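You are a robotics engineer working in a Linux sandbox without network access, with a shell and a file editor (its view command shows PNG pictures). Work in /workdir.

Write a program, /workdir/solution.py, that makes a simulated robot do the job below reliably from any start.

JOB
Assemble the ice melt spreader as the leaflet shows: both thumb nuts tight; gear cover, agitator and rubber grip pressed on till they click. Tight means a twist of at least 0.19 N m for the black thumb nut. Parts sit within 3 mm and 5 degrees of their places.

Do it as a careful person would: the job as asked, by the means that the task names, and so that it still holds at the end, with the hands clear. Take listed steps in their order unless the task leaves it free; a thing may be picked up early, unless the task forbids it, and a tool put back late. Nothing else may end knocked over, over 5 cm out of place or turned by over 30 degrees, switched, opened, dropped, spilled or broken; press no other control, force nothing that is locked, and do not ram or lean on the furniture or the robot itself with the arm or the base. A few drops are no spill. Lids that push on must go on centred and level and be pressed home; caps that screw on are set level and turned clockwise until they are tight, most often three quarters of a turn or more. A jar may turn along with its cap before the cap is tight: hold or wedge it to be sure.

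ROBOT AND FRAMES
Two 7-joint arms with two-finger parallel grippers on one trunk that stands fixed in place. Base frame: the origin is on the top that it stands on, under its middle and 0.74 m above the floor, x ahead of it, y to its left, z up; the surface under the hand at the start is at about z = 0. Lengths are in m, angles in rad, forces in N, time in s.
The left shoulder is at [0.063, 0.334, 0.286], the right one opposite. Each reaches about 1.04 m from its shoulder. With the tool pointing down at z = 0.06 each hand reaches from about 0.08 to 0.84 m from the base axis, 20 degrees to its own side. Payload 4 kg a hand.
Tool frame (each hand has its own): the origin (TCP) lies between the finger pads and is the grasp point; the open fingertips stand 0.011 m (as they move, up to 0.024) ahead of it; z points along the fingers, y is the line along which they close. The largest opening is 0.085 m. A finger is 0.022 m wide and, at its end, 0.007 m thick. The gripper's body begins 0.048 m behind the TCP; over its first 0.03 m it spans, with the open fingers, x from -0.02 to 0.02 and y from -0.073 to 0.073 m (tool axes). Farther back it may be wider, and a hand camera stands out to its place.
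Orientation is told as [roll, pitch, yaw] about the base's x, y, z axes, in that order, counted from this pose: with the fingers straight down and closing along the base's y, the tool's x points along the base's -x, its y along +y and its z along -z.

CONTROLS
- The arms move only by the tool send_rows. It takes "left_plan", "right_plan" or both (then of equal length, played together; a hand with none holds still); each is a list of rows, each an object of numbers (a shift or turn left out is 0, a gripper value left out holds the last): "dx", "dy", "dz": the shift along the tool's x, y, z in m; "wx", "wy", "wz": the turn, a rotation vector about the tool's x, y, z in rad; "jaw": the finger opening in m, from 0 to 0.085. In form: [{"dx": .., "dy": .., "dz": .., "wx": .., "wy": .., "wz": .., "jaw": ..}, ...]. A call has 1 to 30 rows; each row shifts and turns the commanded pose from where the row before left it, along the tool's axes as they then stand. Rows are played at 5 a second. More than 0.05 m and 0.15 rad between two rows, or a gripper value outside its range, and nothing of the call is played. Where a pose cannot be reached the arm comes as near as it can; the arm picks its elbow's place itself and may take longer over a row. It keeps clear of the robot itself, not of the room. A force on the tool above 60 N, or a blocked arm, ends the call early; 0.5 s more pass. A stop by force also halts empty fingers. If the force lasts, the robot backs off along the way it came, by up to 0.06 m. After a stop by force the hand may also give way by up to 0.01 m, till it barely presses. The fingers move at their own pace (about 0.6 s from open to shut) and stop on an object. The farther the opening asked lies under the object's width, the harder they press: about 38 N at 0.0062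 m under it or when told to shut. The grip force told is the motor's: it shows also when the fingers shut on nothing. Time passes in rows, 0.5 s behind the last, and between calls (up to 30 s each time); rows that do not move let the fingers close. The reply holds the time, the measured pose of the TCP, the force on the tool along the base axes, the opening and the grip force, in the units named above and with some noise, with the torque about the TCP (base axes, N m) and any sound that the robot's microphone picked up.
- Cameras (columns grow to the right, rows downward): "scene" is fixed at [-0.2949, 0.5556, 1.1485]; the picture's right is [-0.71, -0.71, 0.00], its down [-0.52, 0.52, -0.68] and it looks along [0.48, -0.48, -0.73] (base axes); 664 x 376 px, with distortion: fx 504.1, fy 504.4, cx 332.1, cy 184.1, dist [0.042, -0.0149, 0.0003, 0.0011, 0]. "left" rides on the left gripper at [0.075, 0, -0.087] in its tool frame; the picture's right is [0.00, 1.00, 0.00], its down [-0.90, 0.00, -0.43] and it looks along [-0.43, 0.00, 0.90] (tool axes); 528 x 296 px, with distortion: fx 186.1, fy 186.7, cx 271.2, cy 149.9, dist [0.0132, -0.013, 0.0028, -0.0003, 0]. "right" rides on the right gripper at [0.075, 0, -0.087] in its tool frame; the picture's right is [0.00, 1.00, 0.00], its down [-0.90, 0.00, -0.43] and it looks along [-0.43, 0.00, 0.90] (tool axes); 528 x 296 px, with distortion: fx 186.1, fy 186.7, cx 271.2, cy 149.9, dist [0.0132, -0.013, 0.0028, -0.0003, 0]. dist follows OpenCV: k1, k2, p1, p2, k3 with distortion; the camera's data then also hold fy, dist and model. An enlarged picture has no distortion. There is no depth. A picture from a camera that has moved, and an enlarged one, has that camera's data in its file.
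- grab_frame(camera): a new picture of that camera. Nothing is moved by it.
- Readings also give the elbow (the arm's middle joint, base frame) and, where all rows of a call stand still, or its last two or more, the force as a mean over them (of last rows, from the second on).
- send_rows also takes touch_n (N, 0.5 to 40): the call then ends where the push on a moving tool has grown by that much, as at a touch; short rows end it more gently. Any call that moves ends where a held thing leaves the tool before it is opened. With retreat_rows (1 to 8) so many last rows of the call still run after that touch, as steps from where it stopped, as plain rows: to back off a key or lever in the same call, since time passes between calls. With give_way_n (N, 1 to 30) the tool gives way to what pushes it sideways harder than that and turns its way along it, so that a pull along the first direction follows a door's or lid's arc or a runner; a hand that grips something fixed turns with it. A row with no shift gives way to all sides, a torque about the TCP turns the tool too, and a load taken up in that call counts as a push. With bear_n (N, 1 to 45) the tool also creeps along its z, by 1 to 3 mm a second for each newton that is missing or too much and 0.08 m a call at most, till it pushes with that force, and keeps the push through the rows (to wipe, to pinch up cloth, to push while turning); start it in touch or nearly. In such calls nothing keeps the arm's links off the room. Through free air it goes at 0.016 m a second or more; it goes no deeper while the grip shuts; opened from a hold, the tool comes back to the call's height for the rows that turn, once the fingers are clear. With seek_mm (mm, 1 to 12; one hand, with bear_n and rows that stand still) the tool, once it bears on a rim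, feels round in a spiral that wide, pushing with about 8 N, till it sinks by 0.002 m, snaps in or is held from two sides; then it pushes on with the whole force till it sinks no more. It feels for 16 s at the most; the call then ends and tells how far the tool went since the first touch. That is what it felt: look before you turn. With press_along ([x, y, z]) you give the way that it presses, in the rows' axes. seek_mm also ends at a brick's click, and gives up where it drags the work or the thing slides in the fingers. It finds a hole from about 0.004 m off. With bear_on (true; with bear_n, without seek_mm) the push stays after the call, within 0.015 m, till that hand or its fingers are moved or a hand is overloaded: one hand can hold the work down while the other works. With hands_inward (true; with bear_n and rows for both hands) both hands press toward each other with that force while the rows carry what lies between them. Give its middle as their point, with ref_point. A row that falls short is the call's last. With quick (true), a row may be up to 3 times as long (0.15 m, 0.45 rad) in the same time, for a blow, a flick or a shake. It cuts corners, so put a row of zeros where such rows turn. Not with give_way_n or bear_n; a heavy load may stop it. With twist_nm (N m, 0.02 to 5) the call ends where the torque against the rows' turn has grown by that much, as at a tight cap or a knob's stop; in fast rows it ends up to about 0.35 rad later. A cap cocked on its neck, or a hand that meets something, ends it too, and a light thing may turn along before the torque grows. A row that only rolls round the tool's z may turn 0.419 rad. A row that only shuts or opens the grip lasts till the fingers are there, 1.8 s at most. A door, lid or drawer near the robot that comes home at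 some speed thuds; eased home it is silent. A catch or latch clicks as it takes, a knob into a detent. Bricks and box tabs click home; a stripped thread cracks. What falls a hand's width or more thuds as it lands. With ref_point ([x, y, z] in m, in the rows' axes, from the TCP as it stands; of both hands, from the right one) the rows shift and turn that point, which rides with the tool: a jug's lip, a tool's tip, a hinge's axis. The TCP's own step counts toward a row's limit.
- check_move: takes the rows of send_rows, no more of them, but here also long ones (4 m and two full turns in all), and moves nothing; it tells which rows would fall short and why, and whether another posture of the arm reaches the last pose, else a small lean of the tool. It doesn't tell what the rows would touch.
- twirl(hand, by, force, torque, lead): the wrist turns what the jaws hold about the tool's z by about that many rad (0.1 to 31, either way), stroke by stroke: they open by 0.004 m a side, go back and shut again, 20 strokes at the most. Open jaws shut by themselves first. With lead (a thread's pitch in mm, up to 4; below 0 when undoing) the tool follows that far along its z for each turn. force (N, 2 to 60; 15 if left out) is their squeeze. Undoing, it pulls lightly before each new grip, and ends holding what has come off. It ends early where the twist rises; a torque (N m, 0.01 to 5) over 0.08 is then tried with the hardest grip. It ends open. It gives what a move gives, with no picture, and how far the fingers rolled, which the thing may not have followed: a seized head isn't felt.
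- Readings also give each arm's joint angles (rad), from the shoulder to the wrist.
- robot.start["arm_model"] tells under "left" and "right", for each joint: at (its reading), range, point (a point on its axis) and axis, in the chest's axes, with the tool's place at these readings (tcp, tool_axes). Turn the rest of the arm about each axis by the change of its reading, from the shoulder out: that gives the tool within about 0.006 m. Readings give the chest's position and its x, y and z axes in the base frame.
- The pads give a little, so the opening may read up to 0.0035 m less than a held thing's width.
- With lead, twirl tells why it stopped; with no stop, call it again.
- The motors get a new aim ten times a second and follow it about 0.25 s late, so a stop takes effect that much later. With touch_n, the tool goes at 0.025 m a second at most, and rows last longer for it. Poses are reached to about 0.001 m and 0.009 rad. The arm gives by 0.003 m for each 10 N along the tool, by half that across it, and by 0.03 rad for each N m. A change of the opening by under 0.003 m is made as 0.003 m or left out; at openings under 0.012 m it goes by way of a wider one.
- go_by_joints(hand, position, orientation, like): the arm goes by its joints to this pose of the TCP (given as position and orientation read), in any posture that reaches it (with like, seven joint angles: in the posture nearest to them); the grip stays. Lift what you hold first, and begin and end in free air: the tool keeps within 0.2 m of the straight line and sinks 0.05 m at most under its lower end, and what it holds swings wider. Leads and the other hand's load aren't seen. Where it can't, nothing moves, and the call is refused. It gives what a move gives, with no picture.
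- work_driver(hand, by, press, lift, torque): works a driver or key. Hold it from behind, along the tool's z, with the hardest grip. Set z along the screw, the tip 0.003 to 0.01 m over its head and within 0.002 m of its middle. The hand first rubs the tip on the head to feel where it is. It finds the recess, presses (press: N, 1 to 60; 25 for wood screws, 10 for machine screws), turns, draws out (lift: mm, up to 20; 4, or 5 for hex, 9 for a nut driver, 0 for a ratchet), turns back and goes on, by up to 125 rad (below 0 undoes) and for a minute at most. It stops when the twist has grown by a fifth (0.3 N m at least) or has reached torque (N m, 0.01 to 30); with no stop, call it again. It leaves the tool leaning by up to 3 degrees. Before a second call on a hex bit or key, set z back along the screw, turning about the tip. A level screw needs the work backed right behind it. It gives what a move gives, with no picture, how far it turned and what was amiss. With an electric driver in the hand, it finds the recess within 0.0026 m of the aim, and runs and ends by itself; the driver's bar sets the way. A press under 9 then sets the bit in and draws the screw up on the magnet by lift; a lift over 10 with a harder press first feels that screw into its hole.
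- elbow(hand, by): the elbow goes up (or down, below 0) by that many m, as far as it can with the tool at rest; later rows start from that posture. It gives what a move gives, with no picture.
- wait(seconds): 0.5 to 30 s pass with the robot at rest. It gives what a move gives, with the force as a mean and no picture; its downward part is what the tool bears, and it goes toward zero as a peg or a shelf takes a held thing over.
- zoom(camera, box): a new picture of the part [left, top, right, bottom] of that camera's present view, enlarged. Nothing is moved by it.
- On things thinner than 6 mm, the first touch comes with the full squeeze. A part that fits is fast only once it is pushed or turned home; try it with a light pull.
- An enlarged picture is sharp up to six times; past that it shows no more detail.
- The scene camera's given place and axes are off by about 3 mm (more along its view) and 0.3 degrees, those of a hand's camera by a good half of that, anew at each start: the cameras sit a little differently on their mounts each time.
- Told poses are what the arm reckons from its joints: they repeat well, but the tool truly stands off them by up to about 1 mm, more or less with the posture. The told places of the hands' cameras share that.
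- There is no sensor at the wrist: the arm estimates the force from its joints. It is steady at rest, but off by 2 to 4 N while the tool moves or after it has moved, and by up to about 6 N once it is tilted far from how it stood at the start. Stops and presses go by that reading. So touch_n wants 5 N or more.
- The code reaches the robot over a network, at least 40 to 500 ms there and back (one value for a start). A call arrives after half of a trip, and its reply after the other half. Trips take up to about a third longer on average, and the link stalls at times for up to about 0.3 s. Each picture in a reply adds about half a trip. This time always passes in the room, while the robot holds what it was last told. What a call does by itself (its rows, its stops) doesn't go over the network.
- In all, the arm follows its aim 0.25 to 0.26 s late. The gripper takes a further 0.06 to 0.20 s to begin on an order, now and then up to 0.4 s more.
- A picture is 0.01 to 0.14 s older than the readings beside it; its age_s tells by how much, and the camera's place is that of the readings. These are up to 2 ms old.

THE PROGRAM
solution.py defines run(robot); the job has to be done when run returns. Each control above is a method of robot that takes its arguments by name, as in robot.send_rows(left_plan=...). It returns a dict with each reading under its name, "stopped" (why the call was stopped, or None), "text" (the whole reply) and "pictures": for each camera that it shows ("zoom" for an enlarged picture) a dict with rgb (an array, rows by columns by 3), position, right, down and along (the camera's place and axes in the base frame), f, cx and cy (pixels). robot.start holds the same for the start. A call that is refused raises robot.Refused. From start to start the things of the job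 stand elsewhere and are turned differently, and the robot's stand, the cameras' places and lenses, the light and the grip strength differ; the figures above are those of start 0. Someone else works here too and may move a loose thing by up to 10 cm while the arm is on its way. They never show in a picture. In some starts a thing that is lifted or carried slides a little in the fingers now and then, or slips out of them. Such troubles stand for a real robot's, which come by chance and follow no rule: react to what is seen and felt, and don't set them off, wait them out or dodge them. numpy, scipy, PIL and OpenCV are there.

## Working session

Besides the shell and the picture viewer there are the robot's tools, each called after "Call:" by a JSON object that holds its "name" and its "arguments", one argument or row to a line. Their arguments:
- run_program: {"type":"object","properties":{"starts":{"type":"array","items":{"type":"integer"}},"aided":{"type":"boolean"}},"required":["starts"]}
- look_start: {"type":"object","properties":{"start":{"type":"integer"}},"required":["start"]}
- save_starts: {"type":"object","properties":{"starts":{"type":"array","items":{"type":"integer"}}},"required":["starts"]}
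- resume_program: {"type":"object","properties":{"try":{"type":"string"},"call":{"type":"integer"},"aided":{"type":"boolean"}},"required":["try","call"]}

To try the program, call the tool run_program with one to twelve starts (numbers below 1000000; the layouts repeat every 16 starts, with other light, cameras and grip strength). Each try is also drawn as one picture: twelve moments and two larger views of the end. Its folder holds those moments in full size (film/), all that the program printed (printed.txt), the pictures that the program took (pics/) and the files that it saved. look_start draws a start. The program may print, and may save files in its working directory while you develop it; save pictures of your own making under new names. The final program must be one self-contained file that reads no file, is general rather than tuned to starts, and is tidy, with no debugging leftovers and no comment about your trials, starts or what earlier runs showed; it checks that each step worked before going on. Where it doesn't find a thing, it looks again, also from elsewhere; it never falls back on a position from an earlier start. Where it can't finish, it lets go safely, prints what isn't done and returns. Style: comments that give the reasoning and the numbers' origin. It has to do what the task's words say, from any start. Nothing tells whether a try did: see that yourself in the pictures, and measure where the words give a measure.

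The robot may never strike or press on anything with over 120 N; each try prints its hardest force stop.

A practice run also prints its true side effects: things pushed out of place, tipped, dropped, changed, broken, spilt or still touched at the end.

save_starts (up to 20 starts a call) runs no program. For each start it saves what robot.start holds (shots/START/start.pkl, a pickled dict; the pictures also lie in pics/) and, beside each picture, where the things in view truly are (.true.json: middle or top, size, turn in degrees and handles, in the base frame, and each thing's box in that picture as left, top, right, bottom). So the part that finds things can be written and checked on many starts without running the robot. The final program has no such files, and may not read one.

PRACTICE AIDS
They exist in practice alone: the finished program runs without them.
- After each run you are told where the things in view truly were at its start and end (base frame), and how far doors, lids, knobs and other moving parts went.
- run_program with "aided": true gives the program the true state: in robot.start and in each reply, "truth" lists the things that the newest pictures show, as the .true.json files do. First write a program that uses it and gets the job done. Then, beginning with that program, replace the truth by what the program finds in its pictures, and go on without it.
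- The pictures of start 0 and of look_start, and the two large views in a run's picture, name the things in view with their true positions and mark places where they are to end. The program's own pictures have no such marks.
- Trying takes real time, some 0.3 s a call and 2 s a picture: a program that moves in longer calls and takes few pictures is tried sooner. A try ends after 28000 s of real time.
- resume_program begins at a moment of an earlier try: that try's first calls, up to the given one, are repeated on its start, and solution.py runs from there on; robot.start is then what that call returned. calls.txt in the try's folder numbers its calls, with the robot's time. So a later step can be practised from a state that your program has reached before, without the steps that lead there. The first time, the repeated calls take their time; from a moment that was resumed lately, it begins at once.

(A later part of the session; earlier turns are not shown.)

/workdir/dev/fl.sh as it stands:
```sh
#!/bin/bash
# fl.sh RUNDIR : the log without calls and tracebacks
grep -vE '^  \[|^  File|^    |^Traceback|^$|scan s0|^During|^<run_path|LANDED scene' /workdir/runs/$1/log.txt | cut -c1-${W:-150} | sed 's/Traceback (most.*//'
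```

```bash
cd /workdir && W=150 dev/fl.sh 088_start381 | sed -n '/has not clicked/,$p' | grep -v "^REFUSED" | cut -c1-150 | head -70; awk '/seat h 66.9/,/has not clicked/' runs/088_start381/log.txt | cut -c1-190; awk '/== rubber grip: right/,/seen h 81.1/' runs/088_start381/log.txt | tail -22 | cut -c1-170
```

```text
MISHAP the rubber grip has not clicked 
== rubber grip: left, tilt 54 cost 2.8
STUCK start 34.5 goal -2.8 spots 9 1.54 0.58 -0.02 1.99 2.06 0.61 0.55 | 1.60 0.62 0.00 2.00 2.14 0.56 0.55 | 1.53 -0.85 0.01 1.70 -0.01 1.85 0.04
MISHAP the left arm finds no free way 
== rubber grip: left, tilt 54 cost 3.6
STUCK start 4.5 goal -2.8 spots 1 1.60 0.62 0.01 2.00 2.13 0.57 0.53 | 1.60 0.62 0.00 2.00 2.14 0.56 0.55 | -0.01 -0.55 0.01 0.59 -0.04 0.41 0.02
MISHAP the left arm finds no free way 
== rubber grip: left, tilt 54 cost 5.2
STUCK start 12.1 goal -2.8 spots 1 1.60 0.52 -0.04 2.05 2.02 0.58 0.67 | 1.60 0.62 0.00 2.00 2.14 0.56 0.55 | 0.19 -0.05 -0.06 1.95 -0.01 1.24 0.01
MISHAP the left arm finds no free way 
== rubber grip: right, tilt 64 cost 5.6
n186 rubber grip s0.90 d 0.4 0.3 0.3 r -0.1 -0.1 -0.1
n187 rubber grip s0.93 d 0.7 -0.6 -0.3 r -0.0 -0.2 -0.3
n188 rubber grip s0.96 d 0.0 0.0 -0.0 r -0.3 -0.1 0.1
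width 30.1 of 28.0
n189 gripped s0.83 d -0.8 0.0 1.4 r 0.0 -1.1 0.0
seat h 1.7 off 0.9 0.6 rot -0.2 -0.3 -0.5
pressed 20 True h 0.4 off 0.9 0.8 rot -0.4 -0.4 -0.6
n190 body s0.81 d 0.5 0.6 0.4 r 0.0 -0.0 -0.2
n191 check s0.96 d -0.6 1.8 0.5 r 0.4 0.2 0.0
checked -0.7 1.7 0.5 rot 0.4 0.2 0.0
== hopper: right, tilt 0 cost 0.3
n192 hopper s0.88 d 0.6 -0.3 -0.1 r -0.1 -0.3 0.7
n193 hopper s0.85 d -0.2 -0.1 -0.2 r -0.1 0.0 -0.4
n194 hopper s0.86 d -0.1 0.3 0.2 r 0.1 0.1 -0.3
width 3.8 of 3.0
n195 gripped s0.84 d 0.3 -0.3 0.0 r 0.0 0.0 0.0
n196 hold s0.90 d -0.1 -0.2 0.5 r 0.3 -0.1 -0.0
n197 body s0.69 d -0.4 -0.8 -0.3 r 0.0 0.1 -0.4
n198 body s0.68 d -0.1 0.1 -0.1 r 0.1 0.1 -0.1
  13 free h 8.5 off 0.2 0.3 rot -0.3 -0.1 0.2
seat h -0.2 off 0.5 0.1 rot -0.2 -0.0 0.1
n199 body s0.78 d 0.2 0.0 -0.4 r -0.0 0.1 0.1
n200 check s0.94 d 0.2 0.3 0.6 r -0.1 -0.0 0.0
checked 0.2 0.3 0.6 rot -0.1 -0.0 0.0
== lump sieve: right, tilt 0 cost 1.2
n201 lump sieve s0.79 d -0.9 -0.6 0.4 r 0.0 0.0 -0.1
n202 lump sieve s0.90 d -0.1 -0.1 -0.1 r -0.1 0.0 -3.0
n203 lump sieve s0.89 d -0.0 -0.0 0.2 r -0.1 -0.0 0.1
width 17.6 of 16.0
n204 gripped s0.86 d -0.1 0.1 -0.0 r -0.0 -0.0 0.1
n205 hold s0.90 d 0.1 -0.0 -0.2 r 0.0 0.1 -0.1
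n206 body s0.63 d 0.0 -1.3 0.2 r -0.5 0.1 0.1
n207 body s0.63 d -0.1 0.0 0.1 r -0.5 0.1 -0.1
  22 free h 17.6 off -0.0 0.1 rot 0.3 -0.0 0.2
seat h -0.5 off -0.2 0.2 rot 0.3 -0.0 0.2
n208 body s0.66 d -0.4 0.4 -0.0 r -0.4 0.1 0.2
n209 check s0.97 d 0.4 0.4 -0.2 r 0.3 -0.3 0.3
checked 0.4 0.4 -0.2 rot 0.3 -0.3 0.3
seat h 66.9 off 0.4 -0.3 rot 0.4 0.1 -0.1
  [818] t1666 l send_rows {'touch_n': 20} p 180.0 -285.5 144.8 F -2 0 0 Tz 0.13 w 30.1 stopped in row 13 (left hand): TOUCH 
  [819] t1667 l send_rows  p 180.2 -285.4 144.9 F -1 -2 -1 Tz 0.05 w 30.1  
pressed 20 False h 64.8 off -0.2 -0.7 rot 0.3 0.1 -0.3
  [820] t1674 l send_rows {'touch_n': 33} p 180.8 -285.9 103.7 F -2 -3 2 Tz 0.15 w 30.1  
  [821] t1679 l send_rows {'touch_n': 33} p 180.8 -286.0 73.5 F -2 -1 9 Tz 0.19 w 30.1  
  [822] t1680 l send_rows  p 180.8 -285.9 73.7 F -2 -3 1 Tz 0.20 w 30.1  
pressed 33 False h -6.5 off 0.5 -1.2 rot 0.5 0.1 -0.3
  [823] t1682 l send_rows {'touch_n': 40} p 180.9 -286.1 73.5 F -4 1 10 Tz 0.19 w 30.1  
  [824] t1683 l send_rows  p 180.9 -285.8 73.8 F -2 -3 1 Tz 0.18 w 30.1  
pressed 40 False h -6.4 off 0.6 -1.0 rot 0.6 0.1 -0.2
  [825] t1684 l send_rows  p 181.9 -285.3 73.8 F -0 -0 -0 Tz 0.09 w 36.8  
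  [826] t1686 l send_rows  p 181.8 -285.3 83.6 F -0 -1 -0 Tz 0.08 w 36.8  
  [827] t1687 l send_rows  p 182.6 -285.6 133.8 F 1 -3 -0 Tz 0.09 w 36.8  
n184 body s0.81 d -1.0 1.3 0.2 r 0.0 0.1 0.8
n185 check s0.96 d -0.7 3.0 1.6 r 1.3 0.7 -0.1
checked -0.8 3.0 1.6 rot 1.2 0.7 -0.1
MISHAP the rubber grip has not clicked Traceback (most recent call last):
  [988] t2128 r go_by_joints  p 327.8 -400.0 295.3 F 1 0 0 Tz -0.11 w 17.6  
  [989] t2130 r go_by_joints  p 273.7 -297.8 244.1 F -1 -1 3 Tz -0.12 w 17.6  
n205 hold s0.90 d 0.1 -0.0 -0.2 r 0.0 0.1 -0.1
n206 body s0.63 d 0.0 -1.3 0.2 r -0.5 0.1 0.1
  [994] t2138 r send_rows {'touch_n': 8} p 294.1 -297.2 239.1 F -0 -1 0 Tz -0.09 w 17.6  
n207 body s0.63 d -0.1 0.0 0.1 r -0.5 0.1 -0.1
  [997] t2146 r send_rows {'touch_n': 8} p 293.7 -297.2 229.8 F -2 1 0 Tz 0.04 w 17.6  
  [998] t2148 r send_rows {'touch_n': 6} p 293.5 -297.3 222.9 F -1 -1 0 Tz -0.16 w 17.6  
  22 free h 17.6 off -0.0 0.1 rot 0.3 -0.0 0.2
  [999] t2152 r send_rows {'touch_n': 6} p 293.3 -297.2 204.8 F -1 -0 0 Tz 0.07 w 17.6 stopped in row 16 (right hand): TOUCH 
seat h -0.5 off -0.2 0.2 rot 0.3 -0.0 0.2
  [1000] t2154 r send_rows  p 293.3 -297.1 204.7 F 0 -0 -0 Tz -0.04 w 24.3  
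  [1001] t2155 r send_rows  p 293.2 -297.2 214.8 F 1 2 1 Tz -0.19 w 24.3  
  [1002] t2156 r send_rows  p 293.5 -296.4 264.3 F -0 -1 -2 Tz -0.26 w 24.3  
n208 body s0.66 d -0.4 0.4 -0.0 r -0.4 0.1 0.2
n209 check s0.97 d 0.4 0.4 -0.2 r 0.3 -0.3 0.3
checked 0.4 0.4 -0.2 rot 0.3 -0.3 0.3
  [1006] t2164 r send_rows  p 293.4 -296.5 265.0 F 1 -1 -0 Tz -0.17 w 85.1  
  [1008] t2166 r send_rows  p 293.4 -296.5 265.0 F 1 -1 -0 Tz -0.18 w 85.1  
  [1009] t2167 r send_rows  p 293.4 -296.5 265.0 F 1 -1 -0 Tz -0.18 w 85.1  
  [1011] t2170 r send_rows  p 293.4 -296.5 265.0 F 1 -1 -0 Tz -0.16 w 85.1  
  [1012] t2171 r send_rows  p 293.4 -296.5 265.0 F 1 -1 -1 Tz -0.18 w 85.1  
```

View /workdir/runs/088_start381/film.png

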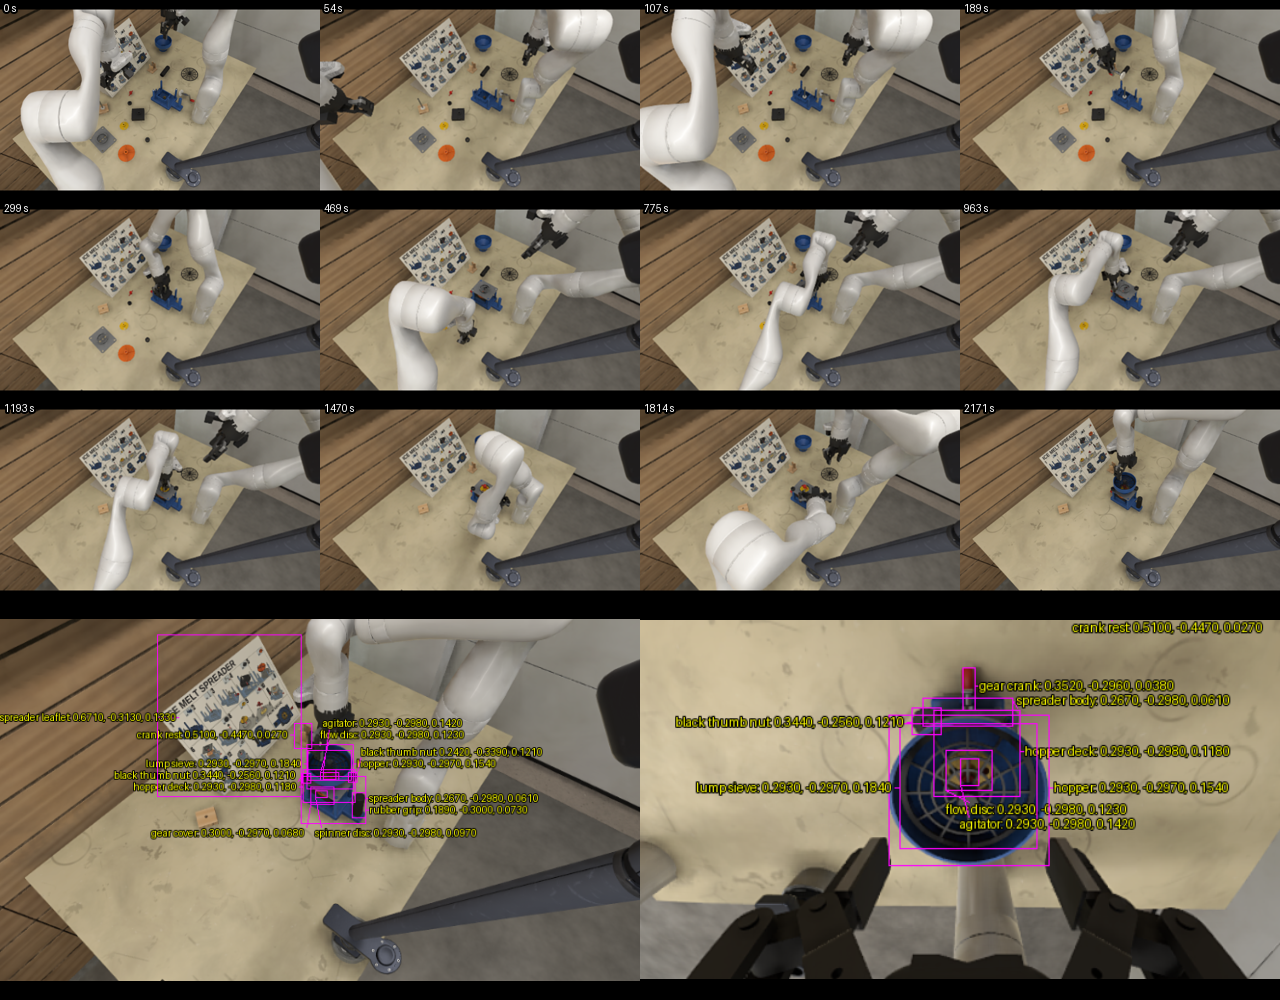

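```bash
cd /workdir && W=130 dev/fl.sh 088_start383 | sed -n '/== agitator/,/== rubber/p' | cut -c1-110; for s in 375 376 377; do echo "--- $s"; W=130 dev/fl.sh 088_start$s | grep -v "^n[0-9]* \(body\|spindle\)" | grep -B11 "MISHAP .* is turned" | cut -c1-100; done
```

```text
== agitator: right, tilt 0 cost 0.1
n139 agitator s0.91 d 0.0 0.0 0.2 r -0.0 -0.0 0.2
n140 agitator s0.90 d -0.0 -0.0 -0.6 r -0.0 -0.0 0.1
n141 agitator s0.91 d 0.4 -0.0 0.5 r 0.0 0.0 0.0
width 16.8 of 16.8
n142 gripped s0.90 d -0.3 -0.1 0.0 r 0.2 -0.3 -0.1
n143 hold s0.84 d -0.4 0.0 -0.4 r 0.1 -2.0 -0.1
n144 body s0.69 d 0.4 0.3 0.1 r 0.2 0.0 -0.2
n145 spindle s0.70 d 0.3 -0.1 0.2 r 0.1 0.2 0.0
n146 body s0.70 d 0.2 -0.0 0.2 r 0.1 -0.0 -0.1
n147 spindle s0.68 d 0.2 -0.2 0.2 r 0.1 0.1 0.0
  9 free h 3.8 off -0.1 -0.1 rot -0.2 0.0 0.1
seat h 1.6 off 0.0 -0.3 rot -0.2 0.0 0.2
pressed 20 True h 0.1 off -0.7 0.0 rot -0.3 -0.1 0.1
n148 body s0.82 d 0.0 -0.3 0.3 r -0.0 -0.1 0.1
n149 check s0.74 d -0.5 -0.1 2.6 r 1.7 -1.6 8.5
checked 0.5 0.0 2.6 rot -1.4 1.9 8.5
MISHAP the agitator is turned 
== agitator: right, tilt 2 cost 0.5
n150 agitator s0.95 d 0.2 -0.9 -0.5 r -0.0 -0.0 10.5
n151 agitator s0.95 d -0.2 0.2 -1.0 r 0.0 -0.0 0.1
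n152 agitator s0.93 d -0.5 0.1 -0.9 r 0.0 -0.0 0.1
width 16.4 of 16.8
n153 gripped s0.91 d 0.0 -0.3 0.0 r -0.3 0.1 0.3
seat h 0.1 off 0.3 -0.5 rot 1.7 -1.7 -0.1
n154 body s0.82 d 0.2 0.1 0.0 r 0.0 -0.1 0.1
n155 check s0.97 d -0.2 0.4 -0.3 r 1.8 1.6 -0.7
checked 0.1 -0.4 -0.3 rot -2.0 -1.3 -0.7
== rubber grip: left, tilt 35 cost 1.0
--- 375
== flow disc: right, tilt 0 cost 1.0
n121 flow disc s0.99 d 0.2 0.5 0.2 r 0.1 -0.1 0.5
n122 flow disc s0.98 d -0.1 -0.1 0.1 r 0.0 -0.1 -0.0
n123 flow disc s0.97 d -0.0 -0.1 -0.0 r 0.0 -0.0 -0.3
width 16.3 of 16.6
n124 gripped s0.92 d 0.0 0.0 0.0 r -0.1 -0.1 0.8
n125 hold s0.93 d -0.0 0.0 0.0 r -0.0 -0.0 -0.3
  28 free h 22.7 off -0.0 -0.2 rot 0.2 0.1 0.0
seat h 1.1 off 0.1 -0.3 rot 0.2 0.1 0.0
n131 check s0.98 d 0.5 -1.1 -1.0 r -0.7 -0.9 -5.1
checked 1.1 -0.4 -1.0 rot 0.2 -1.2 -5.1
MISHAP the flow disc is turned 
--- 376
== spinner disc: left, tilt 0 cost 0.2
n64 spinner disc s0.97 d -0.3 0.4 0.4 r -0.0 0.0 0.0
n65 spinner disc s0.98 d -0.1 0.1 0.1 r -0.0 -0.1 -0.1
n66 spinner disc s0.95 d -0.1 0.0 -0.2 r -0.0 -0.0 -0.2
width 19.2 of 20.0
n67 gripped s0.95 d -0.2 0.0 -0.0 r -0.2 -0.3 0.1
n68 hold s0.93 d 0.0 0.0 0.1 r 0.1 -0.2 -0.1
  56 free h 51.4 off -0.0 -0.4 rot -0.0 -0.0 0.1
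seat h -0.3 off -0.0 -1.3 rot -0.0 -0.0 0.1
n74 check s0.95 d -0.0 -1.0 -0.1 r -0.4 -0.1 -5.0
checked 0.9 -0.5 -0.1 rot -0.1 -0.3 -5.0
MISHAP the spinner disc is turned 
--
== flow disc: left, tilt 0 cost 0.7
n127 flow disc s0.96 d 0.1 0.2 0.2 r 0.1 -0.0 0.7
n128 flow disc s0.97 d 0.0 0.0 -0.0 r 0.1 0.0 -0.0
n129 flow disc s0.98 d 0.0 -0.0 -0.1 r 0.0 0.0 0.2
width 16.5 of 16.6
n130 gripped s1.00 d 0.4 -0.0 -0.0 r 0.0 -0.1 1.8
n131 hold s1.00 d 0.1 0.0 -0.1 r 0.0 0.1 0.3
  28 free h 22.8 off -0.0 -0.1 rot 0.0 0.1 -0.0
seat h 0.5 off -0.3 -0.1 rot 0.2 0.3 0.0
n137 check s0.97 d 0.5 -1.1 -0.5 r -0.8 -1.1 -4.2
checked 1.2 -0.1 -0.5 rot 0.6 -1.2 -4.2
MISHAP the flow disc is turned 
== flow disc: right, tilt 2 cost 1.1
n138 flow disc s0.98 d -1.4 -0.5 0.3 r 0.0 0.1 0.5
n139 flow disc s0.98 d 0.1 -0.0 0.2 r -0.0 0.2 0.0
n140 flow disc s0.97 d 0.2 0.0 0.4 r -0.1 0.1 -0.1
width 16.5 of 16.6
n141 gripped s1.00 d -0.3 0.0 -0.0 r -0.2 -0.0 1.2
seat h 0.3 off -0.6 -0.1 rot -0.4 -0.6 -1.4
n143 check s0.99 d -0.1 -0.3 -1.1 r 0.5 -0.9 -4.5
checked 0.2 -0.2 -1.1 rot 1.0 0.0 -4.5
MISHAP the flow disc is turned 
--- 377
== lump sieve: right, tilt 15 cost 1.5
n199 lump sieve s0.92 d -0.4 -0.1 0.2 r -0.0 0.0 -0.1
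n200 lump sieve s0.92 d 0.0 0.0 0.0 r -0.0 -0.0 0.0
n201 lump sieve s0.91 d -0.0 0.1 -0.1 r 0.0 0.0 0.0
width 17.8 of 16.0
n202 gripped s0.94 d 0.1 -0.1 -0.1 r 0.1 -0.0 -0.0
n203 hold s0.71 d 0.5 -0.1 -0.7 r 0.8 0.4 -0.4
  22 free h 16.4 off -0.4 -0.5 rot 0.1 -0.2 -0.1
seat h -1.1 off 0.2 -0.1 rot 0.2 -0.3 -0.1
n207 check s0.95 d 0.0 -0.4 -0.3 r 0.1 -0.2 3.5
checked 0.0 -0.4 -0.3 rot 0.1 -0.1 3.5
MISHAP the lump sieve is turned 
```

```bash
cd /workdir && grep -n -m1 -B9 -A8 "^  83 " runs/088_start381/log.txt | cut -c1-160; grep -n -m1 -B4 "^  83 " runs/084_start364/log.txt | cut -c1-160;  grep -n -m1 -B4 "^  83 " runs/084_start360/log.txt | cut -c1-160
```

```text
651-  [604] t1317 r go_by_joints  p 260.3 -192.6 208.6 F -0 1 -1 Tz -0.23 w 25.0  
652-  [605] t1320 r go_by_joints  p 185.3 -287.1 239.1 F 0 1 -2 Tz -0.20 w 25.0  
653-  [606] t1321 r go_by_joints  p 184.8 -287.5 189.2 F 0 -0 0 Tz -0.15 w 25.0  
654-n150 hold s0.73 d -0.5 -0.0 1.2 r 0.5 -1.3 -0.1
655-n151 body s0.78 d 1.1 0.3 0.3 r 0.1 -0.1 0.2
656-  [611] t1326 r send_rows {'touch_n': 8} p 184.9 -287.5 184.9 F 0 1 0 Tz -0.16 w 25.0  
657-n152 body s0.74 d 0.1 0.1 0.3 r 0.1 -0.1 -0.1
658-  [614] t1330 r send_rows {'touch_n': 8} p 185.2 -287.2 175.2 F 1 -0 -1 Tz -0.34 w 25.0  
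659-  [615] t1332 r send_rows {'touch_n': 6} p 185.6 -288.3 170.8 F -1 -1 2 Tz -0.27 w 25.0 stopped in row 9 (right hand): TOUCH 
660:  83 touch h 81.4 off 0.3 -1.8 rot -0.5 -0.1 -0.1
661-n153 body s0.75 d 0.2 0.0 0.3 r 0.2 -0.1 0.3
662-n154 hold s0.81 d -1.2 -0.1 3.5 r 1.0 -3.2 0.3
663-  seen h 81.1 off 0.5 -3.2 rot -2.2 -0.7 -1.0
664-  [620] t1338 r send_rows {'touch_n': 8} p 185.3 -286.6 175.9 F 1 0 -0 Tz -0.31 w 25.0  
665-  [621] t1339 r send_rows {'touch_n': 8} p 185.3 -286.6 175.9 F 1 0 -0 Tz -0.31 w 25.0  
666-  [622] t1340 r send_rows {'touch_n': 8} p 185.9 -287.5 176.8 F -1 0 -0 Tz -0.21 w 25.0  
667-  [623] t1343 r send_rows {'touch_n': 6} p 186.0 -287.1 174.1 F 1 1 -0 Tz -0.40 w 25.0 stopped in row 7 (right hand): TOUCH 
668-  83 touch h 83.4 off 0.3 0.5 rot 0.3 0.2 -0.1
763-  [678] t1489 r send_rows {'touch_n': 8} p 236.2 -205.5 183.6 F 2 -3 0 Tz -0.01 w 25.2  
764-n160 body s0.74 d -0.1 -0.2 0.2 r 0.0 -0.0 0.1
765-  [681] t1494 r send_rows {'touch_n': 8} p 236.3 -205.3 174.7 F 1 -3 1 Tz 0.03 w 25.2  
766-  [682] t1496 r send_rows {'touch_n': 6} p 236.3 -205.6 172.5 F 2 -3 1 Tz 0.07 w 25.2 stopped in row 6 (right hand): TOUCH 
767:  83 touch h 83.6 off 0.0 0.0 rot -0.0 -0.1 -0.3
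644-  [603] t1315 r send_rows {'touch_n': 8} p 368.6 -203.7 191.5 F 2 1 -0 Tz 0.49 w 24.9  
645-n155 body s0.77 d -0.1 0.1 -0.4 r 0.1 -0.0 0.1
646-  [606] t1319 r send_rows {'touch_n': 8} p 368.7 -203.9 182.5 F 2 -1 -2 Tz 0.53 w 24.9  
647-  [607] t1322 r send_rows {'touch_n': 6} p 368.6 -203.8 177.9 F 3 0 0 Tz 0.64 w 24.9 stopped in row 9 (right hand): TOUCH 
648:  83 touch h 81.3 off -0.1 0.4 rot 0.2 0.2 -0.1
```

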